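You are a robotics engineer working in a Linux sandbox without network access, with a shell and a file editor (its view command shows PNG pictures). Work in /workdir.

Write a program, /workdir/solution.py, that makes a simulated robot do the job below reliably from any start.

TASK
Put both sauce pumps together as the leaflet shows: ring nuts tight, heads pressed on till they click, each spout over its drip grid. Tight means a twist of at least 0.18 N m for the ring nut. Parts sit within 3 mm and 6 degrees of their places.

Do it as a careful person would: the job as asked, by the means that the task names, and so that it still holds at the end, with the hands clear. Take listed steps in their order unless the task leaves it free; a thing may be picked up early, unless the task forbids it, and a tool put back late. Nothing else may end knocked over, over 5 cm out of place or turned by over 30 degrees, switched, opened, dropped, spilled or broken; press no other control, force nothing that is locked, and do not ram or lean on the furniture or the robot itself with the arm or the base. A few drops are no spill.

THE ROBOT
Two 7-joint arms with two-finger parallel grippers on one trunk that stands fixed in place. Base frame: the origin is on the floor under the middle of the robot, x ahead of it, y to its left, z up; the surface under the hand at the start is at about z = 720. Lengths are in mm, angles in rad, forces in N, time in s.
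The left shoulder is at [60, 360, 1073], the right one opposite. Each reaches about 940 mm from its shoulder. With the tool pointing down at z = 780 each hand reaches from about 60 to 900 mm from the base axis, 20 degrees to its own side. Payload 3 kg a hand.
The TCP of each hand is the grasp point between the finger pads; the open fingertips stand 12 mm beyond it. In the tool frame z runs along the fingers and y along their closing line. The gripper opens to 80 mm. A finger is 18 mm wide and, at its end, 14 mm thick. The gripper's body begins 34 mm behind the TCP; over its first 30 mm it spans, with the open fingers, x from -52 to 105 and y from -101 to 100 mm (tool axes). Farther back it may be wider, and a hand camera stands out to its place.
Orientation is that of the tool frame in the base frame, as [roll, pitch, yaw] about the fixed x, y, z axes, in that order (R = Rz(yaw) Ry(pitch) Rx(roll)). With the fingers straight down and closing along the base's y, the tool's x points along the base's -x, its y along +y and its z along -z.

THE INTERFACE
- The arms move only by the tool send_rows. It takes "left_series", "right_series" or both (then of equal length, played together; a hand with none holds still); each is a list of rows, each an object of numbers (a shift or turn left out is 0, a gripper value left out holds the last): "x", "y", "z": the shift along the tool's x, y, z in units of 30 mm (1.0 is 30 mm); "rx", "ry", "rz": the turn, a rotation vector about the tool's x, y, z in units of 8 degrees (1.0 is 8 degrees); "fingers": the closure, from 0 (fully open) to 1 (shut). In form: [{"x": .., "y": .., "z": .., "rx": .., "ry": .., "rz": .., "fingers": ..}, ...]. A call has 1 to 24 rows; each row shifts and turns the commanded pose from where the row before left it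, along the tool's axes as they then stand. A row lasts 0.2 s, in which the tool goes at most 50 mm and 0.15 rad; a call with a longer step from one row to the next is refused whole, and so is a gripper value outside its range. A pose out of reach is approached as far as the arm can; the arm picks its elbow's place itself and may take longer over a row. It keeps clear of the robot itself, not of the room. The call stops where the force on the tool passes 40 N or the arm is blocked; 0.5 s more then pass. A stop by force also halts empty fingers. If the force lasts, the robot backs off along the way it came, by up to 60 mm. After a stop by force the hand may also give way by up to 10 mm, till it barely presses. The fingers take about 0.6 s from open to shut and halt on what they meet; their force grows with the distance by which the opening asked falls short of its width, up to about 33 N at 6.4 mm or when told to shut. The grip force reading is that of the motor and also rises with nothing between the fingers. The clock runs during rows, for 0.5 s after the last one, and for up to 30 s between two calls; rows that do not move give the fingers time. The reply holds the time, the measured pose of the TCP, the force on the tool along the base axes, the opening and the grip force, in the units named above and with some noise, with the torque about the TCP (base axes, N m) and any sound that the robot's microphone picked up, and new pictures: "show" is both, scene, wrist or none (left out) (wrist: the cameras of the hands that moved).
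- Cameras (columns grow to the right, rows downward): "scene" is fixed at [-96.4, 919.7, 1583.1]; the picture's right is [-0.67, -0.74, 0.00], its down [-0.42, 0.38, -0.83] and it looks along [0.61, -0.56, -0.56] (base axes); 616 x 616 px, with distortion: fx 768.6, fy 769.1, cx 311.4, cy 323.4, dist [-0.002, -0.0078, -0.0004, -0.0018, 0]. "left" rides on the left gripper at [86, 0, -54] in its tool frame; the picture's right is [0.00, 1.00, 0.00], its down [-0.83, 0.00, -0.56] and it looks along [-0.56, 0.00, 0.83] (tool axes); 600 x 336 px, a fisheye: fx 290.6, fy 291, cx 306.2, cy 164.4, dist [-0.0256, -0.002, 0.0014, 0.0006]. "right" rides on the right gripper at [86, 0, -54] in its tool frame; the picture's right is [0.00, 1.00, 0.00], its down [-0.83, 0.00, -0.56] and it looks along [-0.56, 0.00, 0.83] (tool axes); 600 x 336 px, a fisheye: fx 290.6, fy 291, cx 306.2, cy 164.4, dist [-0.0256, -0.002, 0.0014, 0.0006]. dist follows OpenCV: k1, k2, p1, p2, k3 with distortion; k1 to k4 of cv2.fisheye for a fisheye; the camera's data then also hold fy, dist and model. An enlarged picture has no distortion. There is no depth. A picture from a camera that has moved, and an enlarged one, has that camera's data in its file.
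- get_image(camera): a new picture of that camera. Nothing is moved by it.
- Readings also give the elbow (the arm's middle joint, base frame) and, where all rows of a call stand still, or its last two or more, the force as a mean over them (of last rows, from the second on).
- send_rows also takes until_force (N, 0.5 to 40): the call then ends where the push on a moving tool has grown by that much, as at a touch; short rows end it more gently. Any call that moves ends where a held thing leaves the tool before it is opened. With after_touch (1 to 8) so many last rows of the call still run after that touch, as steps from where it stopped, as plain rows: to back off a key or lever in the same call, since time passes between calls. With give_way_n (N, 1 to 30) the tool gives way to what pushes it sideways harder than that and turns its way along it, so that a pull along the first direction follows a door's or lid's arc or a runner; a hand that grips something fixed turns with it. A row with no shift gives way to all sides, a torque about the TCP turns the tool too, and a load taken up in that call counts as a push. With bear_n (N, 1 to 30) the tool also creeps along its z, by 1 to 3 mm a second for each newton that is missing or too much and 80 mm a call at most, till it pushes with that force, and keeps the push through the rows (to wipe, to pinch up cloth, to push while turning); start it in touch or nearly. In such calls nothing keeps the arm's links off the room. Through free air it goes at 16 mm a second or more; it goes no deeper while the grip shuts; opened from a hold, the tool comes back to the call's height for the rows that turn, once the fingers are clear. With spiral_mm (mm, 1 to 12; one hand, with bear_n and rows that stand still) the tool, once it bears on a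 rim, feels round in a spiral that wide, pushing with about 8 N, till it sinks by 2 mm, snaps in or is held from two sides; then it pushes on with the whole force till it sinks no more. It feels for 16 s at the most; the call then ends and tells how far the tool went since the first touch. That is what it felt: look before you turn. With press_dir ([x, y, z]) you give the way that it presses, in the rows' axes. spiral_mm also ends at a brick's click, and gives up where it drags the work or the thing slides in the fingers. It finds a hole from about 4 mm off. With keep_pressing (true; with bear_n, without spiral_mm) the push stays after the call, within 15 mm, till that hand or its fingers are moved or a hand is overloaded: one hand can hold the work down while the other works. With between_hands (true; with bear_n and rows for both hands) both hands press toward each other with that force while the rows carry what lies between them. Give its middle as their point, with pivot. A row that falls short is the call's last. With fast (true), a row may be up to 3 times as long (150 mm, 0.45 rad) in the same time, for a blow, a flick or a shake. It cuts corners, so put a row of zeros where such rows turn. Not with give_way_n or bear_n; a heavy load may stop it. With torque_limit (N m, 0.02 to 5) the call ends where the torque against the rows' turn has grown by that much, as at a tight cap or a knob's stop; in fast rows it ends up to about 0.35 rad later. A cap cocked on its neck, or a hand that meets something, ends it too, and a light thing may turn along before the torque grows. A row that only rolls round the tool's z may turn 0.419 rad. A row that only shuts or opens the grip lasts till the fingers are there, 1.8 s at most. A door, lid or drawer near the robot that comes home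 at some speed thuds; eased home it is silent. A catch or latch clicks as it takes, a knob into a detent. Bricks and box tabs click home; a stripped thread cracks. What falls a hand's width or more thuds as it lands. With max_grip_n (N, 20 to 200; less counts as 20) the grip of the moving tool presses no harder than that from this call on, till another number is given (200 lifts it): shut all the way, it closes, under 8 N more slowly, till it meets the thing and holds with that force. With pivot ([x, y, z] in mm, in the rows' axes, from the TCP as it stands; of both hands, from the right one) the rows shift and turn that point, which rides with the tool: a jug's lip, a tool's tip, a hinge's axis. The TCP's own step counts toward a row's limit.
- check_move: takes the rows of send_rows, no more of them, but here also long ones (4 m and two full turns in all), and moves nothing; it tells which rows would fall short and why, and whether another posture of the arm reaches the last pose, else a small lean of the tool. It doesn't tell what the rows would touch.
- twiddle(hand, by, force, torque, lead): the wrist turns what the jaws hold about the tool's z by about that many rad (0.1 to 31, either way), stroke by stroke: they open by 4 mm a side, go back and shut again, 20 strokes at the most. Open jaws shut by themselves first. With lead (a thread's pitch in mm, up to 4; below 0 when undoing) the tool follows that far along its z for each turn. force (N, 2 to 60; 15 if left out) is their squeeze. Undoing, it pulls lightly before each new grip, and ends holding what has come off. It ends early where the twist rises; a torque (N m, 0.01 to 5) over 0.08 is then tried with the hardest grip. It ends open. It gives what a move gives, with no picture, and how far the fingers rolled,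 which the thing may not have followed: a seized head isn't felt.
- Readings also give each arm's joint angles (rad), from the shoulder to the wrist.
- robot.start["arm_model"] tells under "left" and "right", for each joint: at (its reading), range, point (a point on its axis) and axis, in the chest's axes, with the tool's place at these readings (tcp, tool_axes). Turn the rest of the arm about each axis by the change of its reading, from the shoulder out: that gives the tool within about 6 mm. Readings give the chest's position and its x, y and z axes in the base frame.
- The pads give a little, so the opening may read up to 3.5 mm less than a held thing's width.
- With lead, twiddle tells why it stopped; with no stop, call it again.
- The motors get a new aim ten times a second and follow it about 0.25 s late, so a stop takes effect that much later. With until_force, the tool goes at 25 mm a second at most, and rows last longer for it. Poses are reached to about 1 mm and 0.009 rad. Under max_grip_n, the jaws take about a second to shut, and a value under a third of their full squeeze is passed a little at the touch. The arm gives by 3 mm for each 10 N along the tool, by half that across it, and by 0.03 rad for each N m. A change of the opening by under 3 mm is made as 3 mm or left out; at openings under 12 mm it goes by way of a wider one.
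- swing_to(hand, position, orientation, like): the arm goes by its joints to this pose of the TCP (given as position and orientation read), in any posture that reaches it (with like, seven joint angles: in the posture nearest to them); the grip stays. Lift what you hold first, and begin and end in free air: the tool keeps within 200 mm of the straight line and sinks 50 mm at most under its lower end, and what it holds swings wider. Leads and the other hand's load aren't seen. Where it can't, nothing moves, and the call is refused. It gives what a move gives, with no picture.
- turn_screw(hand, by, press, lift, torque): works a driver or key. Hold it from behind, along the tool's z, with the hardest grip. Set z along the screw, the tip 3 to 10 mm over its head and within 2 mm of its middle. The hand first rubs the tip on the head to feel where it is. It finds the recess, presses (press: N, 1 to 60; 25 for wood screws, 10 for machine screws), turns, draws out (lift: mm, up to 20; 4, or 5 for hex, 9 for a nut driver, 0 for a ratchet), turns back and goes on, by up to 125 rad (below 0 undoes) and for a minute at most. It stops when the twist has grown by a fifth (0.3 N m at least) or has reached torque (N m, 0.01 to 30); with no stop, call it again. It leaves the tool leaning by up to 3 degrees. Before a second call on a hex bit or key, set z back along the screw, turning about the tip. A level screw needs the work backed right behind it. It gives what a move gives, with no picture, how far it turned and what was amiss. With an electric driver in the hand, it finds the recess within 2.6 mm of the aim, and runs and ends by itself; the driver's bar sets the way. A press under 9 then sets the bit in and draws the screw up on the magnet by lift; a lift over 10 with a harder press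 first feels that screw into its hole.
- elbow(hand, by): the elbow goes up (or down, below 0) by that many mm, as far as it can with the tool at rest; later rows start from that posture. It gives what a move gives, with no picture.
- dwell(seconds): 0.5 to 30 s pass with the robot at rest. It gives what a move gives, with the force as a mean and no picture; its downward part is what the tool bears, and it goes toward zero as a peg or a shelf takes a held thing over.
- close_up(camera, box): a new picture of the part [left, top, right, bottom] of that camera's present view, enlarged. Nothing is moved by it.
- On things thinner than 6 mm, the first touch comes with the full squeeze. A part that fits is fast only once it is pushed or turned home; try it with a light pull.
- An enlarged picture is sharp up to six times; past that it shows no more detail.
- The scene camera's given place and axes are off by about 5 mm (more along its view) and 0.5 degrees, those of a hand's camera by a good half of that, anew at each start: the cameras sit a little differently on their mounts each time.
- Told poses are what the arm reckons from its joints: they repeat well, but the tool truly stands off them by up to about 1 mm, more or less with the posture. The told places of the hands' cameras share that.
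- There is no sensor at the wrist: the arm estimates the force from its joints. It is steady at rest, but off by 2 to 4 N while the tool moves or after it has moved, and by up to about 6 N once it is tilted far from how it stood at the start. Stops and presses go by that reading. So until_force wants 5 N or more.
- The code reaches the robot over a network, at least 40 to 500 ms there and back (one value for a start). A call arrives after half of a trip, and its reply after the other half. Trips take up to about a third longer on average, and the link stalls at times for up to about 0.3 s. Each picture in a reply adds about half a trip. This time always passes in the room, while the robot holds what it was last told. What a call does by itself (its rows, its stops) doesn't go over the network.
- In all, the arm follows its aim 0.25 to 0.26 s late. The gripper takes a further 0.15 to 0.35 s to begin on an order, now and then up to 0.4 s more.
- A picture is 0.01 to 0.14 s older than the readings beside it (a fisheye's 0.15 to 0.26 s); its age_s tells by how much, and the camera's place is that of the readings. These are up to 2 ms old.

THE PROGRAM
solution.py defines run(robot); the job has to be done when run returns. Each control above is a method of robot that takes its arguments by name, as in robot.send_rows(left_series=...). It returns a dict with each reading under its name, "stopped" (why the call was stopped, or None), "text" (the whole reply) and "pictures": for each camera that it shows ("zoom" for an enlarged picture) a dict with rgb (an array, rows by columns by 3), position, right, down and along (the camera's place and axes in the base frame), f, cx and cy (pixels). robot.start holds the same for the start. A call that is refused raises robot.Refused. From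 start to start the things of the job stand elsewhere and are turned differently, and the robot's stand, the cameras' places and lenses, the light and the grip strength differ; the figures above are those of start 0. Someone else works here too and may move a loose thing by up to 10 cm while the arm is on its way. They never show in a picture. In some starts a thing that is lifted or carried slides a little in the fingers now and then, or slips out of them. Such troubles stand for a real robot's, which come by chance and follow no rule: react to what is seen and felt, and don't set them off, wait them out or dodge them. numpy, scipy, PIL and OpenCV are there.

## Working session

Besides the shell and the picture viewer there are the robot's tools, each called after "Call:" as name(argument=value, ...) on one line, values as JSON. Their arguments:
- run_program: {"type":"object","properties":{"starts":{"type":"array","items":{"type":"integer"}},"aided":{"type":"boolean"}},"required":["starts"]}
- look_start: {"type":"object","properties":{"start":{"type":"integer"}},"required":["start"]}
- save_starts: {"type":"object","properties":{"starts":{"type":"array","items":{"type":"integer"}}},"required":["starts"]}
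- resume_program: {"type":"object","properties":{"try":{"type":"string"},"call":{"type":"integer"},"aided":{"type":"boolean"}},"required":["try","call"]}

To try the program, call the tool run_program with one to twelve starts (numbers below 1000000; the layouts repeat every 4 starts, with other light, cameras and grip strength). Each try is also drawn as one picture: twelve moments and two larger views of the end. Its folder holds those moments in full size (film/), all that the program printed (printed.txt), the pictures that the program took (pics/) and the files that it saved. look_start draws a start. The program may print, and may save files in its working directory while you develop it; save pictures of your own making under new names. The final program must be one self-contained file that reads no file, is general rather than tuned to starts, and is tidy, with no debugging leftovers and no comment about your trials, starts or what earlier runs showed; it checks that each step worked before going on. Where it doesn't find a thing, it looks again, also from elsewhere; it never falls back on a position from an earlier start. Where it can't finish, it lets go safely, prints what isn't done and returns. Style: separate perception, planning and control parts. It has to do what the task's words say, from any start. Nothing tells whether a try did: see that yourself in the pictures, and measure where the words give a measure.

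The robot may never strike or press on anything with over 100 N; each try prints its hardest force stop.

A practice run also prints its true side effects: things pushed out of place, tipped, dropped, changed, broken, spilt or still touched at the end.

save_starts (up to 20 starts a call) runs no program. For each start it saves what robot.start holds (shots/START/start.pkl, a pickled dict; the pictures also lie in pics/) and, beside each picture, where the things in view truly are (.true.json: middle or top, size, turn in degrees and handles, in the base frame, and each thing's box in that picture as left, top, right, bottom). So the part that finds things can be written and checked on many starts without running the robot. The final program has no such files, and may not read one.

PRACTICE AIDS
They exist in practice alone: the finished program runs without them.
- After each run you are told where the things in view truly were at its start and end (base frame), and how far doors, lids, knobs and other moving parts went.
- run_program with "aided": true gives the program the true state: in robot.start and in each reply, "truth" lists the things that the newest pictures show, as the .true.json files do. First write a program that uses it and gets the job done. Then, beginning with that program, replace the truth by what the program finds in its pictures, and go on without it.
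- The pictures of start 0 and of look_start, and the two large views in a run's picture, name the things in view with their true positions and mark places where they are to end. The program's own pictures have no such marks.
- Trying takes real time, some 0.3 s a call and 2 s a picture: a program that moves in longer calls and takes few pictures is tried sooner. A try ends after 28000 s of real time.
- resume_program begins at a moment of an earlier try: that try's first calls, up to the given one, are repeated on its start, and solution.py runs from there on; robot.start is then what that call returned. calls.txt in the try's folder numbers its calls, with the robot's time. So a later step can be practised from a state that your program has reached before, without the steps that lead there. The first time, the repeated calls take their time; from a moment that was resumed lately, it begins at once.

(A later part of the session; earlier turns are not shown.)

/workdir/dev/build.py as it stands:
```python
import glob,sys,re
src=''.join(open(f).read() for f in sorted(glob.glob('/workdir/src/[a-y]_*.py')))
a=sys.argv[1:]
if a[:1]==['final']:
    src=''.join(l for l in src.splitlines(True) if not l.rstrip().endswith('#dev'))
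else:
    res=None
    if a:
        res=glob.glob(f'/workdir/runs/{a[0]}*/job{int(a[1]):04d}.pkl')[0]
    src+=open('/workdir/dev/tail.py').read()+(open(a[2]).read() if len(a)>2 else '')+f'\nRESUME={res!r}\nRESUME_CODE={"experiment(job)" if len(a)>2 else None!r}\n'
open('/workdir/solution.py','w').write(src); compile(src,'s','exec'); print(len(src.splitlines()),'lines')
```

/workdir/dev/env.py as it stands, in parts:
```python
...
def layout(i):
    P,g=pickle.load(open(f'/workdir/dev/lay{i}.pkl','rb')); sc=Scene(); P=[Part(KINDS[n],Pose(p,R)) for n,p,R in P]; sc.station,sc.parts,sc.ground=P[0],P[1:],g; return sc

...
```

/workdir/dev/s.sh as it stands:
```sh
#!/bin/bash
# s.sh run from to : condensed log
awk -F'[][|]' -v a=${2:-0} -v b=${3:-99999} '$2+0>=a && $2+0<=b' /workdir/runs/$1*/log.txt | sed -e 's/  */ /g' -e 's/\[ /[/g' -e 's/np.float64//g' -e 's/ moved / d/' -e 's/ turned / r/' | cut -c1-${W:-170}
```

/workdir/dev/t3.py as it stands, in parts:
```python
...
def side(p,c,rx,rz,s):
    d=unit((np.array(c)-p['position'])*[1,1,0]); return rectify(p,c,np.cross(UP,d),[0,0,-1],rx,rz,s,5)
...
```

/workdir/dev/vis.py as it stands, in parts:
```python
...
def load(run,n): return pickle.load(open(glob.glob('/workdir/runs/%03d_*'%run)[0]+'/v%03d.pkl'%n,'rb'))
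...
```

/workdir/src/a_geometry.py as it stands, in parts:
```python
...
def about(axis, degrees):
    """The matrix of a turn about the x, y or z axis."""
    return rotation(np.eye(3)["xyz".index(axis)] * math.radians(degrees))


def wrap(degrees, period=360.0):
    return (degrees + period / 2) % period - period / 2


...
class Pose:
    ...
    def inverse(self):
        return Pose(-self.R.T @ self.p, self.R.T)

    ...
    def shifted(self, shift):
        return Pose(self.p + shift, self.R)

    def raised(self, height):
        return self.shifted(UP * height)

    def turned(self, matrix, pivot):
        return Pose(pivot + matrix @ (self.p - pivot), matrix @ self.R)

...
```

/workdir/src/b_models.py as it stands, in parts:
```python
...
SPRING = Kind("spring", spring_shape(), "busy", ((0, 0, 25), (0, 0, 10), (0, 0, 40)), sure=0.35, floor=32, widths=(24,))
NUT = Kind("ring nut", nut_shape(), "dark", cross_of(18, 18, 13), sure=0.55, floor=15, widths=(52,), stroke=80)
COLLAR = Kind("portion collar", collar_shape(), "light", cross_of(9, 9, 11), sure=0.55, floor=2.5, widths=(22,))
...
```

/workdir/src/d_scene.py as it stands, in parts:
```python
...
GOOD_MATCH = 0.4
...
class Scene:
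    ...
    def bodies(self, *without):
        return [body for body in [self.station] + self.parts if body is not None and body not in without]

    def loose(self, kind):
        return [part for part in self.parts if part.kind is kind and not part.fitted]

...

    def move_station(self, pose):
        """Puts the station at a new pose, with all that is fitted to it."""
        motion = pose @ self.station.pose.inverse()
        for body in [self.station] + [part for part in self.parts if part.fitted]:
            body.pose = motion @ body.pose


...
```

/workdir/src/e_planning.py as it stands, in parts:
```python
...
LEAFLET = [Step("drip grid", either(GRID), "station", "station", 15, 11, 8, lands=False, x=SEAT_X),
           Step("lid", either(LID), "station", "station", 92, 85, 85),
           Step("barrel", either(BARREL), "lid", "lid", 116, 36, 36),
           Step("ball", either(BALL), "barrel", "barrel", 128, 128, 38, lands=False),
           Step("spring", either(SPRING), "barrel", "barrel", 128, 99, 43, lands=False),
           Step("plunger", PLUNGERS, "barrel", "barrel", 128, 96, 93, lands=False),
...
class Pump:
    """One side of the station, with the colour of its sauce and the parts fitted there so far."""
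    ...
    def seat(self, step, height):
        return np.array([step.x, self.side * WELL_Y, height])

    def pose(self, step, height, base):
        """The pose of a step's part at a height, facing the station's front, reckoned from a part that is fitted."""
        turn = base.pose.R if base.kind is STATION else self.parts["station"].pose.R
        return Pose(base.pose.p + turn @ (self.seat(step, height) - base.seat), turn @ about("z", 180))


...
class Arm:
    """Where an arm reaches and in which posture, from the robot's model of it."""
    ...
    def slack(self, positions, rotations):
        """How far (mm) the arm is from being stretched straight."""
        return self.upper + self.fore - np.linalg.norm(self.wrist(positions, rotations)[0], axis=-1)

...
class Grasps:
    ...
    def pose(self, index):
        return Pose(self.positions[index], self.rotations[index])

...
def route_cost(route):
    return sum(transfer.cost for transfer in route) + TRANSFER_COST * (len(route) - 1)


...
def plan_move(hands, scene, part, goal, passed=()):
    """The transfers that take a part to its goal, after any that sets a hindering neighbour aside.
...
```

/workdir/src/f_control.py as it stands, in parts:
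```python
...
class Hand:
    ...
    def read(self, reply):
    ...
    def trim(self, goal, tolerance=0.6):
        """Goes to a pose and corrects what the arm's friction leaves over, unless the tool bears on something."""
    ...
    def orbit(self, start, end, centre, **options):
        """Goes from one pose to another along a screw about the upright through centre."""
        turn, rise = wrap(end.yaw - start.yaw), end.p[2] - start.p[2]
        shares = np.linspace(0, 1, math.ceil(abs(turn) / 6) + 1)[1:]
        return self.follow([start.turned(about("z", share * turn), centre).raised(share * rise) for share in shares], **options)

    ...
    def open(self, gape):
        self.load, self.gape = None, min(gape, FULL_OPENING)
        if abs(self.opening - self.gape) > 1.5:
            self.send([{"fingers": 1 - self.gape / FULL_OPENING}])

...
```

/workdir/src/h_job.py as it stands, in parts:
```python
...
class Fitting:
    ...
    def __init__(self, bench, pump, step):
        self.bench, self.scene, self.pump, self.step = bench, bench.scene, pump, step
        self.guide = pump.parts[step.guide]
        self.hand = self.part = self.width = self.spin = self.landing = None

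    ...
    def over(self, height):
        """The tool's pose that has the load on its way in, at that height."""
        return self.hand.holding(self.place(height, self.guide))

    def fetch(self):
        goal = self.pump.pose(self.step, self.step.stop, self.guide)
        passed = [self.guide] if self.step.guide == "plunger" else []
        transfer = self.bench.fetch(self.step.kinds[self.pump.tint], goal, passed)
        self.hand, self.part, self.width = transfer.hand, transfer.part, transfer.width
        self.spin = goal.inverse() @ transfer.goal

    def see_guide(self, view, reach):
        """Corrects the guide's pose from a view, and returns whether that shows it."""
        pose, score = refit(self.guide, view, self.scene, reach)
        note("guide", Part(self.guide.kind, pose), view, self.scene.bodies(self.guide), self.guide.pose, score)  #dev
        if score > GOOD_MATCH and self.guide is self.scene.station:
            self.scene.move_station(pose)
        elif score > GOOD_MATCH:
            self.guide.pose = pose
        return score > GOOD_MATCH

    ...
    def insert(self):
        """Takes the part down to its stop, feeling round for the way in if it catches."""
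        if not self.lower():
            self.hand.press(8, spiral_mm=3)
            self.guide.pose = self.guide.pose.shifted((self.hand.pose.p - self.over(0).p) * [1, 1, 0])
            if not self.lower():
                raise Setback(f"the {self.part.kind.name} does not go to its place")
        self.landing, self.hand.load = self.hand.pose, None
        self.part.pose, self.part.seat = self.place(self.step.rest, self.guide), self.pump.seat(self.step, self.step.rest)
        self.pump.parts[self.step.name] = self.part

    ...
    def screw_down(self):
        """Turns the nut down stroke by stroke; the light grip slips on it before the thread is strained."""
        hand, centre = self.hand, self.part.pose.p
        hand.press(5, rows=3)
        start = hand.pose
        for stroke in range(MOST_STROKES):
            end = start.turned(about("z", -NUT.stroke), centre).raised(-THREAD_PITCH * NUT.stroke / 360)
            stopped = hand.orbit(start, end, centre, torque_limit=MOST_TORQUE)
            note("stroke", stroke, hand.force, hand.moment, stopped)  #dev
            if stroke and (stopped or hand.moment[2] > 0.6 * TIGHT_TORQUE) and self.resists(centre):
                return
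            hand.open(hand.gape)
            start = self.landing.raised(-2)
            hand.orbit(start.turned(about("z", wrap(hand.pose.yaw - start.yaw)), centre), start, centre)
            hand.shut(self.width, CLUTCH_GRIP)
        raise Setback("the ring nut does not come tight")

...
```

```bash
cd /workdir && cat > dev/ed.py <<'EOF'
def sub(f,a,b):
    f='/workdir/src/'+f; s=open(f).read(); assert s.count(a)==1,(f,s.count(a),a); open(f,'w').write(s.replace(a,b))
def cut(f,start,end,new):
    f='/workdir/src/'+f; s=open(f).read(); i=s.index(start); j=s.index(end,i) if end else len(s); open(f,'w').write(s[:i]+new+s[j:])
EOF
cd dev && python3 - <<'EOF'
from ed import *
sub('b_models.py','floor=15, widths=(52,), stroke=80','floor=15, ledge=0, widths=(52,), stroke=80')
f='h_job.py'
sub(f,'self.hand = self.part = self.width = self.spin = self.landing = None','self.hand = self.part = self.transfer = self.spin = self.landing = None')
sub(f,'''        transfer = self.bench.fetch(self.step.kinds[self.pump.tint], goal, passed)
        self.hand, self.part, self.width = transfer.hand, transfer.part, transfer.width
        self.spin = goal.inverse() @ transfer.goal
''','''        self.transfer = self.bench.fetch(self.step.kinds[self.pump.tint], goal, passed)
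        self.hand, self.part, self.spin = self.transfer.hand, self.transfer.part, goal.inverse() @ self.transfer.goal
''')
sub(f,'''        if score > GOOD_MATCH and self.guide is self.scene.station:
            self.scene.move_station(pose)
        elif score > GOOD_MATCH:
            self.guide.pose = pose
''','''        if score > GOOD_MATCH:
            self.scene.put(self.guide, pose)
''')
sub(f,'self.guide.pose = self.guide.pose.shifted((self.hand.pose.p - self.over(0).p) * [1, 1, 0])','self.scene.put(self.guide, self.guide.pose.shifted((self.hand.pose.p - self.over(0).p) * [1, 1, 0]))')
sub(f,'self.landing, self.hand.load = self.hand.pose, None','self.landing, self.hand.load = self.part.pose @ self.transfer.grasp, None')
s=open('../src/'+f).read().replace('self.width','self.transfer.width'); open('../src/'+f,'w').write(s)
sub(f,'''            start = self.landing.raised(-2)
            hand.orbit(start.turned(about("z", wrap(hand.pose.yaw - start.yaw)), centre), start, centre)
''','''            start = self.landing.raised(-1)
            hand.orbit(start.turned(about("z", wrap(hand.pose.yaw - start.yaw)), centre), start, centre)
            hand.trim(start, 1.0)
''')
cut('d_scene.py','    def move_station(','\n\n# ====','''    def put(self, part, pose):
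        """Gives a part a new pose; all that is fitted to the station goes along with it."""
        motion = pose @ part.pose.inverse()
        for body in [body for body in self.bodies() if body.fitted] if part is self.station else [part]:
            body.pose = motion @ body.pose
''')
EOF
cat > t7.py <<'EOF'
from env import *
class H:
    def __init__(s,st,side): s.arm=Arm(st,side); s.side=side
for L in [int(a) for a in sys.argv[1:]]:
    sc=layout(L); st=pickle.load(open(f'/workdir/shots/{L}/start.pkl','rb')); hands=[H(st,'right'),H(st,'left')]
    pumps=[Pump(sc.station,1,'red'),Pump(sc.station,-1,'yellow')]
    for step in LEAFLET:
        for pump in pumps:
            kind=step.kinds[pump.tint]; guide=pump.parts[step.guide]; goal=pump.pose(step,step.stop,guide)
            for n in range(4):
                t=time.time()
                route=min([plan_move(hands,sc,p,goal,[guide] if step.guide=='plunger' else []) for p in sc.loose(kind)],key=route_cost)
                T=route[0]; fin=len(route)==1
                a,b=T.part.pose@T.grasp,T.goal@T.grasp
                tilt=np.degrees(np.arcsin(-T.grasp.R[2,0]))
                if not(fin and T.cost<2 and n==0) or kind is NUT: print(L,T.part.kind.name[-6:],T.hand.side[0],'c%.1f/%.1f'%(T.cost,route_cost(route)),'tilt %.0f off %.0f'%(tilt,np.linalg.norm(T.grasp.p[:2])),'yaw %.0f %.0f'%(wrap(a.yaw+180),wrap(b.yaw+180)),'slack %.0f %.0f'%tuple(T.hand.arm.slack(q.p,q.R) for q in (a,b)),'' if fin else 'SPOT %s'%T.goal.p[:2].round(),'%.1fs'%(time.time()-t))
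                T.part.pose=T.goal
                if fin: break
            p=T.part; p.pose=pump.pose(step,step.rest,guide); p.seat=pump.seat(step,step.rest); pump.parts[step.name]=p
EOF
python3 t7.py 0 1 > /tmp/a.txt & python3 t7.py 2 3 > /tmp/b.txt; wait; cat /tmp/a.txt /tmp/b.txt
```

```text
0 p grid l c3.6/3.6 tilt 25 off 10 yaw 1 3 slack 298 208  1.1s
0 p grid l c3.4/3.4 tilt -20 off 0 yaw -71 -177 slack 96 153  0.3s
0 barrel r c0.6/14.4 tilt 15 off 0 yaw 10 40 slack 38 206 SPOT [588.  12.] 12.1s
0 lid r c9.8/9.8 tilt 35 off 7 yaw 45 53 slack 11 17  0.4s
0 ng nut l c1.2/1.2 tilt 10 off 0 yaw -20 -7 slack 169 100  1.4s
0 ng nut l c2.5/2.5 tilt -0 off 0 yaw -50 -17 slack 32 33  0.7s
0 collar l c2.9/2.9 tilt 25 off 0 yaw 30 -17 slack 55 142  1.5s
0 collar l c2.9/2.9 tilt -15 off 0 yaw -90 -127 slack 38 49  0.6s
1 p grid l c3.2/3.2 tilt 30 off 5 yaw -11 -4 slack 275 188  0.8s
1 p grid l c3.7/3.7 tilt -15 off 5 yaw 3 176 slack 122 143  0.3s
1 lid r c7.2/11.8 tilt 30 off 0 yaw 48 15 slack 16 13 SPOT [612. 284.] 1.2s
1 lid l c0.7/0.7 tilt 10 off 0 yaw -5 6 slack 264 53  0.6s
1 barrel r c0.8/5.2 tilt 20 off 0 yaw 10 40 slack 39 202 SPOT [592.  36.] 2.7s
1 barrel l c0.4/0.4 tilt 10 off 0 yaw -30 -14 slack 215 72  1.0s
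1 barrel l c8.2/8.2 tilt 50 off 7 yaw 20 -4 slack 11 135  0.4s
1 spring r c0.3/4.7 tilt 5 off 0 yaw 10 40 slack 56 135 SPOT [592.  64.] 3.6s
1 spring l c0.5/0.5 tilt 10 off 0 yaw -30 -14 slack 219 57  0.6s
1 ng nut l c1.3/1.3 tilt 10 off 0 yaw -20 -4 slack 139 72  1.0s
1 ng nut l c2.8/2.8 tilt 5 off 0 yaw -50 6 slack 39 39  0.6s
2 p grid l c3.3/3.3 tilt 30 off 5 yaw -1 -14 slack 315 147  1.0s
2 p grid l c3.8/3.8 tilt 25 off 10 yaw 1 -14 slack 230 148  0.3s
2 lid l c3.4/3.4 tilt 25 off 0 yaw -34 -44 slack 18 54  5.4s
2 barrel r c1.6/19.3 tilt 30 off 0 yaw 10 20 slack 31 311 SPOT [ 596. -164.] 4.4s
2 lid r c8.7/13.7 tilt -45 off 7 yaw -164 -70 slack 14 98 SPOT [632.  64.] 1.5s
2 lid l c1.0/1.0 tilt 15 off 0 yaw -30 -44 slack 193 40  0.6s
2 spring r c0.4/5.2 tilt 5 off 0 yaw 60 40 slack 70 144 SPOT [596.  44.] 4.3s
2 spring l c0.7/0.7 tilt 15 off 0 yaw -30 -14 slack 219 44  1.1s
2 spring l c5.0/5.0 tilt 35 off 7 yaw -30 -14 slack 14 102  0.4s
2 ng nut l c3.8/3.8 tilt 10 off 0 yaw -10 26 slack 183 23  1.4s
2 ng nut l c3.5/3.5 tilt 10 off 0 yaw -30 16 slack 53 27  0.5s
2 collar l c2.1/2.1 tilt 25 off 0 yaw 30 -4 slack 29 73  0.5s
2 d head l c2.8/2.8 tilt -20 off 0 yaw -10 -144 slack 58 41  0.8s
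3 p grid l c3.3/3.3 tilt 30 off 5 yaw 26 -6 slack 268 160  0.8s
3 p grid l c4.0/4.0 tilt -15 off 5 yaw -83 174 slack 139 118  0.3s
3 lid l c5.2/5.2 tilt 20 off 0 yaw 41 -46 slack 17 56  4.9s
3 barrel r c0.8/19.5 tilt 20 off 0 yaw 20 20 slack 38 238 SPOT [ 656. -168.] 4.4s
3 lid r c9.8/14.7 tilt -45 off 7 yaw -152 145 slack 12 137 SPOT [600.  44.] 1.3s
3 lid l c0.9/0.9 tilt 15 off 0 yaw -15 -36 slack 209 41  0.6s
3 spring l c4.4/4.4 tilt 40 off 4 yaw -30 -6 slack 16 116  4.2s
3 spring r c0.3/5.0 tilt 5 off 0 yaw 20 40 slack 48 166 SPOT [588.  16.] 3.5s
3 spring l c0.7/0.7 tilt 15 off 0 yaw -30 -16 slack 211 46  0.6s
3 ng nut l c3.4/3.4 tilt 5 off 4 yaw -20 24 slack 82 26  0.9s
3 ng nut l c3.8/3.8 tilt 10 off 0 yaw -10 24 slack 116 22  0.4s
```

```bash
cd /workdir && python3 dev/build.py && free -m
```

```text
2017 lines
               total        used        free      shared  buff/cache   available
Mem:            3984         365        3541          13         298        3619
Swap:              0           0           0
```

Call:
run_program(starts=[0,1,2,3])

```text
start 0: the program ran to its end; ended at 1195 s after 929 calls; force stops 0; side effects: none; picture: runs/019_start0/film.png
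truly, at the start (base frame, mm): sauce station middle [767.0, 184.0, 769.0], turned -87.0 degrees; drip grid middle [618.0, 369.0, 730.0], turned -89.0 degrees; pump lid middle [864.0, 407.0, 738.0], turned -76.0 degrees; pump barrel middle [858.0, 547.0, 769.0], turned -106.0 degrees; valve ball middle [590.0, 227.0, 738.0], turned -100.0 degrees; spring middle [775.0, -67.0, 748.0], turned -104.0 degrees; plunger middle [733.0, 469.0, 762.0], turned -91.0 degrees; portion collar middle [755.0, 16.0, 729.0], turned -83.0 degrees; drip grid middle [617.0, 45.0, 730.0], turned -71.0 degrees; pump lid middle [866.0, -31.0, 738.0], turned -95.0 degrees; pump barrel middle [853.0, -172.0, 769.0], turned -101.0 degrees; valve ball middle [582.0, 184.0, 738.0], turned -100.0 degrees; spring middle [711.0, -128.0, 748.0], turned -108.0 degrees; plunger middle [796.0, 568.0, 762.0], turned -99.0 degrees; portion collar middle [715.0, 33.0, 729.0], turned -85.0 degrees; ring nut middle [714.0, 388.0, 736.0], turned -116.0 degrees
truly, at the end (base frame, mm): sauce station middle [767.0, 184.0, 769.0], turned -87.0 degrees; drip grid middle [707.0, 238.0, 738.0], turned 93.0 degrees; pump lid middle [793.0, 243.0, 823.0], turned -88.0 degrees; pump barrel middle [799.0, 127.0, 805.0], turned -154.0 degrees; valve ball middle [799.0, 127.0, 769.0], turned -136.0 degrees; spring middle [800.0, 127.0, 791.0], turned -73.0 degrees; plunger middle [793.0, 244.0, 855.0], turned -76.0 degrees; portion collar middle [755.0, 16.0, 729.0], turned -83.0 degrees; drip grid middle [713.0, 123.0, 738.0], turned 93.0 degrees; pump lid middle [799.0, 127.0, 823.0], turned -88.0 degrees; pump barrel middle [793.0, 243.0, 805.0], turned -54.0 degrees; valve ball middle [793.0, 243.0, 769.0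], turned 54.0 degrees; spring middle [792.0, 244.0, 791.0], turned -61.0 degrees; plunger middle [799.0, 127.0, 855.0], turned 168.0 degrees; portion collar middle [715.0, 33.0, 729.0], turned -85.0 degrees; ring nut middle [793.0, 243.0, 842.0], turned 69.0 degrees
spring of the yellow pump: the left arm refused a move: it found no way there; nothing moved
spring of the yellow pump: the spring does not go to its place
spring of the yellow pump: the spring does not go to its place
spring of the yellow pump: the spring does not go to its place
collar of the red pump: there is no way to bring the portion collar to its place
collar of the red pump: there is no way to bring the portion collar to its place
collar of the red pump: there is no way to bring the portion collar to its place
collar of the red pump: there is no way to bring the portion collar to its place
collar of the red pump: there is no way to bring the portion collar to its place
collar of the red pump: there is no way to bring the portion collar to its place
collar of the red pump: there is no way to bring the portion collar to its place
collar of the red pump: there is no way to bring the portion collar to its place
Stopped: the collar could not be fitted.
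Not done: collar of the red pump, collar of the yellow pump, head of the red pump, head of the yellow pump

start 1: the program ran to its end; ended at 789 s after 556 calls; force stops 0; side effects: none; picture: runs/019_start1/film.png
truly, at the start (base frame, mm): sauce station middle [790.0, 208.0, 769.0], turned -94.0 degrees; drip grid middle [637.0, 274.0, 730.0], turned -101.0 degrees; pump lid middle [845.0, 405.0, 738.0], turned -87.0 degrees; pump barrel middle [945.0, 540.0, 766.0], turned -116.0 degrees; valve ball middle [586.0, 194.0, 738.0], turned -70.0 degrees; spring middle [789.0, -148.0, 748.0], turned -104.0 degrees; plunger middle [707.0, 564.0, 762.0], turned -64.0 degrees; portion collar middle [741.0, 28.0, 729.0], turned -104.0 degrees; drip grid middle [607.0, 67.0, 730.0], turned -87.0 degrees; pump lid middle [844.0, -31.0, 738.0], turned -72.0 degrees; pump barrel middle [868.0, -183.0, 769.0], turned -94.0 degrees; valve ball middle [602.0, 152.0, 738.0], turned -70.0 degrees; spring middle [703.0, -140.0, 748.0], turned -72.0 degrees; plunger middle [815.0, 535.0, 762.0], turned -101.0 degrees; portion collar middle [662.0, 57.0, 729.0], turned -104.0 degrees; ring nut middle [741.0, 411.0, 736.0], turned -81.0 degrees
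truly, at the end (base frame, mm): sauce station middle [790.0, 208.0, 769.0], turned -94.0 degrees; drip grid middle [736.0, 270.0, 738.0], turned -94.0 degrees; pump lid middle [823.0, 265.0, 823.0], turned -4.0 degrees; pump barrel middle [952.0, 541.0, 766.0], turned -115.0 degrees; valve ball middle [586.0, 194.0, 738.0], turned -70.0 degrees; spring middle [789.0, -148.0, 748.0], turned -104.0 degrees; plunger middle [707.0, 564.0, 762.0], turned -64.0 degrees; portion collar middle [741.0, 28.0, 729.0], turned -104.0 degrees; drip grid middle [728.0, 154.0, 738.0], turned -94.0 degrees; pump lid middle [815.0, 149.0, 823.0], turned -4.0 degrees; pump barrel middle [824.0, 264.0, 805.0], turned -48.0 degrees; valve ball middle [602.0, 152.0, 738.0], turned -70.0 degrees; spring middle [703.0, -140.0, 748.0], turned -72.0 degrees; plunger middle [815.0, 535.0, 762.0], turned -101.0 degrees; portion collar middle [662.0, 57.0, 729.0], turned -104.0 degrees; ring nut middle [741.0, 411.0, 736.0], turned -81.0 degrees
drip grid of the yellow pump: the drip grid is not where it was
barrel of the yellow pump: the lid does not show where it should
barrel of the yellow pump: the lid does not show where it should
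barrel of the yellow pump: the lid does not show where it should
barrel of the yellow pump: the lid does not show where it should
barrel of the yellow pump: the lid does not show where it should
barrel of the yellow pump: the lid does not show where it should
barrel of the yellow pump: the lid does not show where it should
barrel of the yellow pump: the lid does not show where it should
Stopped: the barrel could not be fitted.
Not done: barrel of the yellow pump, ball of the red pump, ball of the yellow pump, spring of the red pump, spring of the yellow pump, plunger of the red pump, plunger of the yellow pump, ring nut of the red pump, ring nut of the yellow pump, collar of the red pump, collar of the yellow pump, head of the red pump, head of the yellow pump

start 2: the program ran to its end; ended at 1307 s after 947 calls; force stops 0; side effects: none; picture: runs/019_start2/film.png
truly, at the start (base frame, mm): sauce station middle [820.0, 188.0, 769.0], turned -104.0 degrees; drip grid middle [598.0, 346.0, 730.0], turned -91.0 degrees; pump lid middle [890.0, 416.0, 738.0], turned -94.0 degrees; pump barrel middle [875.0, 562.0, 769.0], turned -89.0 degrees; valve ball middle [588.0, 192.0, 738.0], turned -56.0 degrees; spring middle [779.0, -140.0, 748.0], turned -113.0 degrees; plunger middle [785.0, 425.0, 762.0], turned -121.0 degrees; portion collar middle [779.0, 5.0, 729.0], turned -111.0 degrees; drip grid middle [620.0, 86.0, 730.0], turned -89.0 degrees; pump lid middle [879.0, -42.0, 738.0], turned -94.0 degrees; pump barrel middle [888.0, -143.0, 769.0], turned -125.0 degrees; valve ball middle [613.0, 155.0, 738.0], turned -56.0 degrees; spring middle [779.0, -188.0, 748.0], turned -98.0 degrees; plunger middle [746.0, 534.0, 762.0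], turned -57.0 degrees; portion collar middle [731.0, 16.0, 729.0], turned -74.0 degrees; ring nut middle [700.0, 368.0, 736.0], turned -88.0 degrees
truly, at the end (base frame, mm): sauce station middle [820.0, 188.0, 769.0], turned -104.0 degrees; drip grid middle [779.0, 258.0, 738.0], turned -103.0 degrees; pump lid middle [863.0, 236.0, 823.0], turned -105.0 degrees; pump barrel middle [834.0, 124.0, 805.0], turned -94.0 degrees; valve ball middle [834.0, 124.0, 769.0], turned -109.0 degrees; spring middle [833.0, 125.0, 791.0], turned -94.0 degrees; plunger middle [862.0, 236.0, 855.0], turned -105.0 degrees; portion collar middle [833.0, 124.0, 861.0], turned -135.0 degrees; drip grid middle [749.0, 146.0, 738.0], turned -102.0 degrees; pump lid middle [834.0, 124.0, 823.0], turned 165.0 degrees; pump barrel middle [863.0, 237.0, 805.0], turned -71.0 degrees; valve ball middle [863.0, 237.0, 769.0], turned -41.0 degrees; spring middle [862.0, 236.0, 791.0], turned -93.0 degrees; plunger middle [833.0, 124.0, 856.0], turned -133.0 degrees; portion collar middle [863.0, 236.0, 861.0], turned -110.0 degrees; ring nut middle [863.0, 236.0, 842.0], turned 117.0 degrees
head of the red pump: the red head is not seen at its place
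Both pumps are put together.

start 3: the program ran to its end; ended at 495 s after 334 calls; force stops 0; side effects: none; picture: runs/019_start3/film.png
truly, at the start (base frame, mm): sauce station middle [816.0, 198.0, 769.0], turned -96.0 degrees; drip grid middle [641.0, 326.0, 730.0], turned -64.0 degrees; pump lid middle [881.0, 426.0, 738.0], turned -99.0 degrees; pump barrel middle [886.0, 535.0, 769.0], turned -103.0 degrees; valve ball middle [632.0, 204.0, 738.0], turned -110.0 degrees; spring middle [796.0, -148.0, 748.0], turned -65.0 degrees; plunger middle [734.0, 559.0, 762.0], turned -104.0 degrees; portion collar middle [740.0, -3.0, 729.0], turned -105.0 degrees; drip grid middle [611.0, 75.0, 730.0], turned -83.0 degrees; pump lid middle [871.0, -20.0, 738.0], turned -102.0 degrees; pump barrel middle [858.0, -142.0, 769.0], turned -61.0 degrees; valve ball middle [617.0, 163.0, 738.0], turned -110.0 degrees; spring middle [751.0, -177.0, 748.0], turned -85.0 degrees; plunger middle [802.0, 573.0, 762.0], turned -89.0 degrees; portion collar middle [673.0, 108.0, 729.0], turned -89.0 degrees; ring nut middle [764.0, 422.0, 736.0], turned -58.0 degrees
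truly, at the end (base frame, mm): sauce station middle [816.0, 198.0, 769.0], turned -96.0 degrees; drip grid middle [765.0, 262.0, 738.0], turned -96.0 degrees; pump lid middle [948.0, 404.0, 738.0], turned -104.0 degrees; pump barrel middle [886.0, 535.0, 769.0], turned -103.0 degrees; valve ball middle [632.0, 204.0, 738.0], turned -110.0 degrees; spring middle [796.0, -148.0, 748.0], turned -65.0 degrees; plunger middle [734.0, 559.0, 762.0], turned -104.0 degrees; portion collar middle [740.0, -3.0, 729.0], turned -105.0 degrees; drip grid middle [753.0, 146.0, 738.0], turned -93.0 degrees; pump lid middle [871.0, -20.0, 738.0], turned -102.0 degrees; pump barrel middle [858.0, -142.0, 769.0], turned -61.0 degrees; valve ball middle [617.0, 163.0, 738.0], turned -110.0 degrees; spring middle [751.0, -177.0, 748.0], turned -85.0 degrees; plunger middle [802.0, 573.0, 762.0], turned -89.0 degrees; portion collar middle [673.0, 108.0, 729.0], turned -89.0 degrees; ring nut middle [764.0, 422.0, 736.0], turned -58.0 degrees
lid of the red pump: the station does not show where it should
lid of the red pump: the station does not show where it should
lid of the red pump: the station does not show where it should
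lid of the red pump: the station does not show where it should
lid of the red pump: the station does not show where it should
lid of the red pump: the station does not show where it should
lid of the red pump: the station does not show where it should
lid of the red pump: the lid is not where it was
Stopped: the lid could not be fitted.
Not done: lid of the red pump, lid of the yellow pump, barrel of the red pump, barrel of the yellow pump, ball of the red pump, ball of the yellow pump, spring of the red pump, spring of the yellow pump, plunger of the red pump, plunger of the yellow pump, ring nut of the red pump, ring nut of the yellow pump, collar of the red pump, collar of the yellow pump, head of the red pump, head of the yellow pump
```

```bash
cd /workdir && cat > dev/n.sh <<'EOF'
#!/bin/bash
# n.sh run from to : notes only
W=400 /workdir/dev/s.sh "$@" | grep -E "\* |route|====|REFUSED|STOP|heard|Error|Trace" | sed -e 's/ lean / l/' -e 's/portion //; s/the force on the tool changed by as much as was asked.*//' -e 's/ r\[[^]]*\]//' -e 's/ real .*//' | cut -c1-${W:-130}
EOF
chmod +x dev/n.sh; dev/n.sh 019_start3 0 190; echo; dev/n.sh 019_start3 300 400
```

```text
[34|45] * survey [] 722.6370095859885
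[34|45] ==== checkpoint 0 call 34
[34|45] route drip grid left cost 3.3 tilt 30 yaw 26->-6 to [765. 262. 734.]
[37|67] * confirm drip grid 0.79 at [642.5 326.9 722.7] d[-0.3 -0.6 -0.1] l0.0 o0037_1
[42|74] * confirm drip grid 0.94 at [643.1 327. 722.5] d[0.6 0.1 -0.2] l0.0 o0042_2
[51|85] * in hand drip grid 0.75 at [765.5 262.8 807.7] d[0.1 0.3 0.6] l0.4 o0051_3
[51|85] * guide station 0.92 at [816.6 199.1 722.5] d[-0.8 0.2 -0.2] l0.0 o0051_4
[55|89] * in hand drip grid 0.56 at [764.8 263. 775.2] d[-0.2 0.3 0.1] l0.3 o0055_5
[55|89] * guide station 0.89 at [816.3 199.3 722.6] d[-0.2 0.2 0.2] l0.0 o0055_6
[58|92] * in hand drip grid 0.72 at [764.3 263.2 745.4] d[-0.1 -0.2 -0.2] l0.5 o0058_7
[58|92] * guide station 0.85 at [817.5 199.5 722.2] d[1.1 0.2 -0.5] l0.0 o0058_8
[60|97] * lowered drip grid False short -0.2 [-0.4 -2. -0.9]
[66|103] * datum station 0.91 at [816.1 199.2 722.9] d[-1.4 -0.3 0.8] l0.0 o0066_9
[66|103] * review drip grid 0.74 at [766. 263.3 729.9] d[1.9 0.7 -1. ] l0.2 o0066_0
[66|103] * offset [1.9 0.7 -1. ] across 1.1 along 1.9 angle 0.3
[66|103] ==== checkpoint 1 call 66
[66|103] route drip grid left cost 3.8 tilt 25 yaw 7->-6 to [754. 148. 733.]
[71|110] * confirm drip grid 0.79 at [612.3 75.4 722.4] d[0.9 -0.2 -0.6] l0.0 o0071_1
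[74|114] * confirm drip grid 0.93 at [612.3 75.3 722.4] d[-0.1 -0.2 -0. ] l0.0 o0074_2
[82|126] * in hand drip grid 0.57 at [751.9 148.3 806.9] d[-1.3 0.5 0.7] l0.6 o0082_3
[82|126] * guide station 0.93 at [816.4 199.3 722.6] d[-1.1 -0.2 0.4] l0.0 o0082_4
[86|130] * in hand drip grid 0.63 at [754. 148. 775.4] d[1.4 -0. -0. ] l0.5 o0086_5
[86|130] * guide station 0.91 at [816.1 199.5 722.9] d[-0.3 0.2 0.3] l0.0 o0086_6
[90|134] * in hand drip grid 0.72 at [752.5 147.7 745.4] d[-0. -0.3 -0. ] l0.1 o0090_7
[90|134] * guide station 0.87 at [815. 200. 723.2] d[-1.1 0.5 0.4] l0.0 o0090_8
[92|138] * lowered drip grid False short 1.3 [1. -0.1 2.6]
[97|144] * datum station 0.92 at [816.3 199.5 723.1] d[1.2 -0.5 -0.1] l0.0 o0097_9
[97|144] * review drip grid 0.74 at [752.6 147.5 730.9] d[-0.2 -0. -0.2] l0.2 o0097_0
[97|144] * offset [-0.1 -0. -0.2] across 0.2 along 0.1 angle 2.1
[97|144] ==== checkpoint 2 call 97
[97|144] route lid left cost 5.6 tilt -25 yaw -129->-126 to [850. 255. 808.]
[103|158] * confirm lid 0.88 at [883.5 425.6 722.6] d[0.1 -1.8 0.2] l0.0 o0103_1
[108|164] * confirm lid 0.79 at [882.9 425.8 723.1] d[-0.6 0.2 0.6] l0.0 o0108_2
[120|180] * in hand lid 0.83 at [851.4 252.8 885.4] d[1.5 -1.6 0.2] l0.3 o0120_3
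[120|180] * guide station -0.16 at [815.9 199.9 723.2] d[0.8 -0.1 -0. ] l0.0 o0120_4
[120|180] * SETBACK the station does not show where it should
[126|189] * in hand lid 0.86 at [883.4 425.6 748.1] d[-0. -0.2 0.1] l0.2 o0126_5
[129|195] send_ l 11 {'until_force': 7.0} [881.6 427.3 750.2] F [-1.5 0.2 -0.3] M [-0.17 0.04 -0.08] w 41.1 STOP:stopped in row 11
[134|200] * confirm lid 0.82 at [883.6 426.4 723.2] d[0.6 0.6 0. ] l0.0 o0134_6
[134|200] route lid left cost 5.6 tilt -25 yaw -129->-126 to [850. 255. 808.]
[138|208] * confirm lid 0.87 at [884.1 426.3 722.8] d[0.5 -0.1 -0.3] l0.0 o0138_7
[142|213] * confirm lid 0.80 at [883.3 426.4 723.2] d[-0.7 0.1 0.3] l0.0 o0142_8
[152|228] * in hand lid 0.79 at [851.4 252.8 885.8] d[1.4 -1.8 0.3] l0.7 o0152_9
[152|228] * guide station 0.00 at [815. 200. 723.2] d[-0. 0. -0.] l0.0 o0152_0
[152|228] * SETBACK the station does not show where it should
[158|236] * in hand lid 0.86 at [883.5 426.3 747.7] d[0.3 0.4 0.1] l0.6 o0158_1
[161|241] send_ l 10 {'until_force': 7.0} [882. 427.8 750.2] F [-0.8 -2.6 -1. ] M [0.14 -0.04 0.07] w 41.1 STOP:stopped in row 10 
[166|246] * confirm lid 0.80 at [883.2 427.1 723.2] d[-0.1 0.7 0. ] l0.0 o0166_2
[166|246] route lid left cost 5.5 tilt -25 yaw -129->-126 to [850. 255. 808.]
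[170|254] * confirm lid 0.88 at [883.5 426.9 722.8] d[0.3 -0.2 -0.3] l0.0 o0170_3
[174|261] * confirm lid 0.80 at [882.9 427. 723. ] d[-0.6 0.1 0.2] l0.0 o0174_4
[183|273] * in hand lid 0.84 at [852.4 253.6 886. ] d[1.9 -1. 0.6] l0.7 o0183_5
[183|273] * guide station 0.00 at [815.4 199.9 723.2] d[0.4 -0. -0. ] l0.0 o0183_6
[183|273] * SETBACK the station does not show where it should
[189|281] * in hand lid 0.86 at [882.9 427.1 748.2] d[0.2 0. 0.2] l0.5 o0189_7

[300|442] * confirm lid 0.80 at [884.3 428. 723.2] d[-0.4 0.2 0.5] l0.1 o0300_8
[310|457] * in hand lid 0.84 at [851. 253.1 886. ] d[1.3 -1.8 0.3] l0.2 o0310_9
[310|457] * guide station 0.00 at [815.2 200. 723.2] d[0.1 -0. -0. ] l0.0 o0310_0
[310|457] * SETBACK the station does not show where it should
[316|464] * in hand lid 0.85 at [884.7 428.4 748.3] d[0.2 0.1 -0.3] l0.2 o0316_1
[318|469] send_ l 11 {'until_force': 7.0} [883. 430.4 749.8] F [-0.6 -0.8 -0.1] M [-0.1 -0.02 0.1 ] w 41.1 STOP:stopped in row 11 
[323|474] * confirm lid 0.83 at [884.6 428.4 723.3] d[0.3 0.4 0. ] l0.1 o0323_2
[323|474] route lid left cost 5.7 tilt -25 yaw -129->-126 to [850. 255. 808.]
[327|483] * confirm lid 0.89 at [884.9 428.4 723. ] d[0.3 0. -0.3] l0.1 o0327_3
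[331|488] * confirm lid 0.04 at [881.8 430.6 723. ] d[-3. 2.2 -0. ] l0.1 o0331_4
[331|488] * SETBACK the lid is not where it was
```

```bash
cd /workdir && dev/n.sh 019_start1 235 330 | head -40; echo; dev/n.sh 019_start0 395 660 | grep -v confirm
```

```text
[235|338] * datum station 0.93 at [791.4 208.6 723.4] d[-0. -0.3 -0.3] l0.0 o0235_7
[235|338] * review lid 0.89 at [817.1 148.8 808.4] d[0.5 -0. -0. ] l0.2 o0235_8
[235|338] * offset [0.6 -0. -0. ] across 0.4 along 0.5 angle 0.3
[235|338] ==== checkpoint 4 call 235
[235|338] route barrel right cost 0.8 tilt 20 yaw 10->40 to [588. 36. 724.]
[235|338] route barrel left cost 0.4 tilt 10 yaw 170->-30 to [588. 36. 724.]
[241|350] * confirm barrel 0.81 at [869.1 -182.5 723.8] d[-0.8 2.5 0.7] l0.0 o0241_9
[246|356] * confirm barrel 0.80 at [867.9 -183. 725. ] d[-1.2 -0.5 1.2] l0.0 o0246_0
[259|374] * in hand barrel 0.86 at [588.7 35.5 749.1] d[0. 0.2 0.1] l0.5 o0259_1
[261|379] send_ r 10 {'until_force': 7.0} [588.3 35.5 820.9] F [1. -1.8 1.6] M [0.18 0.12 0.1 ] w 37.1 STOP:stopped in row 10 (rig
[265|382] * confirm barrel 0.95 at [588.5 36.3 725.1] d[0.5 0.3 1.4] l0.0 o0265_2
[265|382] route barrel left cost 0.4 tilt 10 yaw -30->-14 to [824. 265. 760.]
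[271|393] * confirm barrel 0.88 at [589.1 36.6 724.8] d[0.6 0.3 -0.3] l0.0 o0271_3
[276|399] * confirm barrel 0.96 at [590.1 36.4 724.3] d[1. -0.2 -0.5] l0.0 o0276_4
[284|411] * in hand barrel 0.69 at [824.1 264.5 909.8] d[0. -0.6 0.1] l0.5 o0284_5
[284|411] * guide lid 0.90 at [823.7 264.7 808.8] d[-0.3 -0.3 0.1] l0.0 o0284_6
[288|415] * in hand barrel 0.74 at [824.2 264.5 877.6] d[-0.1 0.1 0.3] l0.3 o0288_7
[288|415] * guide lid 0.86 at [823.6 264.6 808.7] d[-0.1 -0.1 -0.1] l0.0 o0288_8
[292|418] * in hand barrel 0.75 at [822.8 264.9 847.3] d[-0.2 -0.1 -0.2] l0.2 o0292_9
[292|418] * guide lid 0.87 at [823.9 264.8 808.3] d[0.2 0.1 -0.4] l0.0 o0292_0
[296|431] send_ l 11 {'until_force': 7.0} [824.4 264.2 855.4] F [-0.1 -0.6 -0.2] M [0.18 0.15 -0.03] w 38.0 STOP:stopped in row 11
[296|431] * lowered barrel True short 1.2 [-0.1 -0.6 -0.2]
[302|438] * datum lid 0.93 at [824.8 265.2 808.7] d[0.9 0.4 0.5] l0.0 o0302_1
[302|438] * review barrel 0.87 at [824.4 264.9 760.6] d[-0.4 -0.3 0.8] l0.1 o0302_2
[302|438] * offset [-0.2 -0.4 0.8] across 0.6 along -0.7 angle 0.1
[302|438] ==== checkpoint 5 call 302
[302|438] route barrel left cost 7.7 tilt 50 yaw 20->-4 to [817. 149. 760.]
[307|445] * confirm barrel 0.79 at [945.9 539.7 721.4] d[-0.4 -0.5 -0.5] l0.0 o0307_3
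[311|450] * confirm barrel 0.71 at [947.2 540.3 721.1] d[1.3 0.6 -0.3] l0.0 o0311_4
[320|465] * in hand barrel 0.71 at [815. 150. 910.7] d[-1.8 0.7 1. ] l0.8 o0320_5
[320|465] * guide lid 0.00 at [812.7 145.2 808.7] d[-4. -4. -0.] l0.0 o0320_6
[320|465] * SETBACK the lid does not show where it should
[326|473] * in hand barrel 0.78 at [947.4 540.3 745.8] d[0.1 -0.2 -0.2] l0.4 o0326_7

[397|464] * in hand spring 0.63 at [792.7 245. 921.9] d[1. 0.3 0.1] l0.8 o0397_1
[397|464] * guide barrel 0.87 at [790.7 244.9 760.6] d[-0.6 0.3 0.9] l0.1 o0397_2
[401|467] * in hand spring 0.72 at [790.6 244.8 890.8] d[0. -0.1 0.4] l1.0 o0401_3
[401|467] * guide barrel 0.88 at [791.3 244.8 760. ] d[0.5 -0.1 -0.7] l0.1 o0401_4
[404|469] * in hand spring 0.72 at [792.2 244.8 860.5] d[0.4 -0. -0.2] l0.3 o0404_5
[404|469] * guide barrel 0.87 at [791.2 244.8 759.8] d[-0. -0. -0.2] l0.1 o0404_6
[410|477] * lowered spring False short 0.5 [2.3 3.2 1. ]
[416|483] * datum barrel 0.92 at [791.7 244.5 759.7] d[0.4 -0.3 -0.1] l0.1 o0416_7
[416|483] * coil 0.88
[416|483] ==== checkpoint 9 call 416
[416|483] route spring left cost 1.4 tilt 25 yaw -40->-27 to [798. 128. 823.]
[430|498] REFUSED swing_to it found no way there; nothing moved
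[430|498] * SETBACK the left arm refused a move: it found no way there; nothing moved
[433|500] * in hand spring 0.65 at [776.6 -67.3 747.5] d[0.4 -0.1 -0.1] l0.1 o0433_0
[435|504] send_ l 10 {'until_force': 7.0} [776.2 -67.6 768.8] F [-1.1 -0.3 -0.8] M [0.05 -0.06 -0.04] w 23.5 STOP:stopped in row 1
[440|508] route spring left cost 1.4 tilt 25 yaw -40->-27 to [798. 128. 823.]
[457|526] * in hand spring 0.57 at [797.1 128.4 921.9] d[-0.3 0.3 0.1] l0.3 o0457_4
[457|526] * guide barrel 0.90 at [796.4 128.7 760.5] d[-1.2 0.5 0.8] l0.1 o0457_5
[461|529] * in hand spring 0.65 at [799.5 128. 890.3] d[3. -1.1 -0.5] l5.5 o0461_6
[461|529] * guide barrel 0.87 at [796.8 128.6 760. ] d[0.4 -0.1 -0.5] l0.1 o0461_7
[465|532] * in hand spring 0.68 at [796.5 129.3 859.4] d[-0.3 0.1 -0. ] l0.5 o0465_8
[465|532] * guide barrel 0.77 at [796.8 128.6 759.5] d[0. -0. -0.5] l0.1 o0465_9
[467|536] send_ l 10 {'until_force': 7.0} [790.2 130.8 897.9] F [-2.9 2.5 1.9] M [-0.08 -0.16 -0.13] w 23.5 STOP:stopped in row 10
[467|536] * lowered spring True short 28.6 [-2.9 2.5 1.9]
[469|554] send_ l 5 {'until_force': 7.0} [788.6 129.3 897. ] F [0.2 1. 0.5] M [0.02 0.09 -0.17] w 23.5 STOP:stopped in row 5 (left
[469|554] * lowered spring True short 27.7 [0.2 1. 0.5]
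[469|554] * SETBACK the spring does not go to its place
[475|560] * in hand spring 0.59 at [772.1 -64.6 747.9] d[-4.4 3.6 0.8] l2.1 o0475_0
[478|565] send_ l 11 {'until_force': 7.0} [774.3 -67.4 769.2] F [-2.4 1.3 1. ] M [0.04 0.02 -0.03] w 23.5 STOP:stopped in row 10 (
[483|568] route spring left cost 1.4 tilt 25 yaw -40->-27 to [795. 126. 823.]
[503|588] * in hand spring 0.64 at [798.1 125. 921.6] d[2.7 -1. -0. ] l7.1 o0503_4
[503|588] * guide barrel 0.89 at [798. 129.2 760.4] d[2.7 3.4 0.8] l0.1 o0503_5
[507|590] * in hand spring 0.65 at [798.6 129. 890.4] d[0.5 -0.2 0. ] l0.3 o0507_6
[507|590] * guide barrel 0.86 at [798.1 129.2 759.7] d[0.1 -0. -0.7] l0.1 o0507_7
[511|593] * in hand spring 0.63 at [797.6 130. 859.5] d[-0.5 0.4 0.2] l0.3 o0511_8
[511|593] * guide barrel 0.78 at [798.3 129.2 759.6] d[0.2 0. -0.1] l0.1 o0511_9
[515|598] send_ l 10 {'until_force': 7.0} [791.7 132.3 898.4] F [0.2 0.2 -0.4] M [0.23 -0.01 -0.05] w 23.5 STOP:stopped in row 9 (
[515|598] * lowered spring True short 29.0 [0.2 0.2 -0.4]
[517|617] send_ l 5 {'until_force': 7.0} [793. 129.9 897.1] F [-1.5 0.3 1.2] M [0.03 -0.03 -0.1 ] w 23.3 STOP:stopped in row 5 (le
[517|617] * lowered spring True short 27.7 [-1.5 0.3 1.2]
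[517|617] * SETBACK the spring does not go to its place
[524|625] * in hand spring 0.57 at [776.6 -68.2 747.3] d[0.1 -0.1 -0.1] l0.4 o0524_0
[526|629] send_ l 11 {'until_force': 7.0} [769.7 -62.2 769.3] F [0.6 0.7 1.6] M [0.12 0.2 -0.01] w 23.3 STOP:stopped in row 11 (le
[530|632] route spring left cost 1.3 tilt 20 yaw -40->-17 to [801. 128. 823.]
[545|649] * in hand spring 0.69 at [800.6 128.4 923.2] d[0. 0.6 1.3] l11.5 o0545_4
[545|649] * guide barrel 0.89 at [798.8 128.7 760.4] d[-1.9 0.8 0.8] l0.0 o0545_5
[548|651] * in hand spring 0.66 at [798.5 128.8 890.7] d[-0.4 0.4 0.1] l0.2 o0548_6
[548|651] * guide barrel 0.89 at [798.8 128.6 759.8] d[0. -0.1 -0.7] l0.0 o0548_7
[552|654] * in hand spring 0.69 at [798.4 129.3 859.9] d[-0.7 0.4 0.1] l0.3 o0552_8
[552|654] * guide barrel 0.86 at [799. 128.7 759.6] d[0.1 0. -0.2] l0.0 o0552_9
[556|660] send_ l 6 {'until_force': 7.0} [791.8 129.9 884.5] F [-2.4 0.7 0.8] M [0.19 -0.15 -0.12] w 23.3 STOP:stopped in row 5 (l
[556|660] * lowered spring True short 17.1 [-2.4 0.7 0.8]
[557|664] send_ l 1 {'bear_n': 8, 'press_dir': [0.5063958953649109, 0.007409363515134479, 0.8622692726114453], 'spiral_mm': 3} [79
[559|667] send_ l 6 {'until_force': 7.0} [793.1 129.7 872.6] F [0.7 1.5 -0.2] M [0.05 -0.01 -0.12] w 23.3 STOP:stopped in row 6 (l
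[559|667] * lowered spring True short 5.2 [0.7 1.5 -0.2]
[559|667] * SETBACK the spring does not go to its place
[566|674] * in hand spring 0.70 at [769.2 -61.1 747.8] d[0.2 -0.2 -0.3] l0.5 o0566_0
[570|678] send_ l 11 {'until_force': 7.0} [761.9 -56.7 770.3] F [-0.3 1.6 0.8] M [-0.06 0.18 -0.15] w 23.0 STOP:stopped in row 8 (
[575|682] route spring left cost 1.2 tilt 20 yaw -50->-17 to [800. 128. 823.]
[592|699] * in hand spring 0.57 at [800.1 128.3 921.6] d[0.4 0. 0.2] l0.4 o0592_4
[592|699] * guide barrel 0.89 at [797.3 128.5 760.4] d[-2.3 0.4 0.7] l0.0 o0592_5
[595|701] * in hand spring 0.64 at [798.1 128.6 890.1] d[0.4 0.1 0. ] l0.4 o0595_6
[595|701] * guide barrel 0.88 at [797.9 128.3 759.8] d[0.7 -0.2 -0.5] l0.0 o0595_7
[598|703] * in hand spring 0.63 at [797.7 128.7 860.3] d[-0.4 0.2 0.2] l0.3 o0598_8
[598|703] * guide barrel 0.88 at [798.2 128.3 759.4] d[0.2 0. -0.4] l0.0 o0598_9
[602|710] * lowered spring False short -0.1 [-0.3 0. -1.1]
[610|718] * datum barrel 0.69 at [797.2 128.3 760.1] d[-1. -0. 0.7] l0.0 o0610_0
[610|718] * coil 0.92
[610|718] ==== checkpoint 10 call 610
[610|718] route red plunger left cost 0.3 tilt 5 yaw 10->-7 to [791. 245. 820.]
[630|740] * in hand red plunger 0.80 at [791. 245.9 922. ] d[0.2 0.7 0.1] l0.5 o0630_3
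[630|740] * guide barrel 0.89 at [791. 244.6 761. ] d[-0.2 -0.2 1.3] l0.1 o0630_4
[634|742] * in hand red plunger 0.84 at [790.8 244.5 891.2] d[-0.6 -0. 0. ] l0.1 o0634_5
[634|742] * guide barrel 0.85 at [791.2 244.3 760.3] d[0.2 -0.2 -0.7] l0.1 o0634_6
[638|745] * in hand red plunger 0.87 at [791.3 243.6 860.3] d[-0.2 0.3 -0. ] l0.2 o0638_7
[638|745] * guide barrel 0.88 at [791.2 244.4 760. ] d[0. 0.1 -0.3] l0.1 o0638_8
[642|752] * lowered plunger False short 0.5 [-0.4 0.8 0.4]
[648|757] * datum barrel 0.94 at [791.2 244.8 759.7] d[-0. 0.4 -0.3] l0.1 o0648_9
[648|757] * review red plunger 0.89 at [793.6 244.6 816.5] d[2.3 -0.2 -0.3] l1.1 o0648_0
[648|757] * offset [0.7 -0.2 -0.3] across 0.3 along 0.8 angle 1.1
[648|757] ==== checkpoint 11 call 648
[648|757] route yellow plunger left cost 0.9 tilt 10 yaw 70->-27 to [798. 128. 819.]
```

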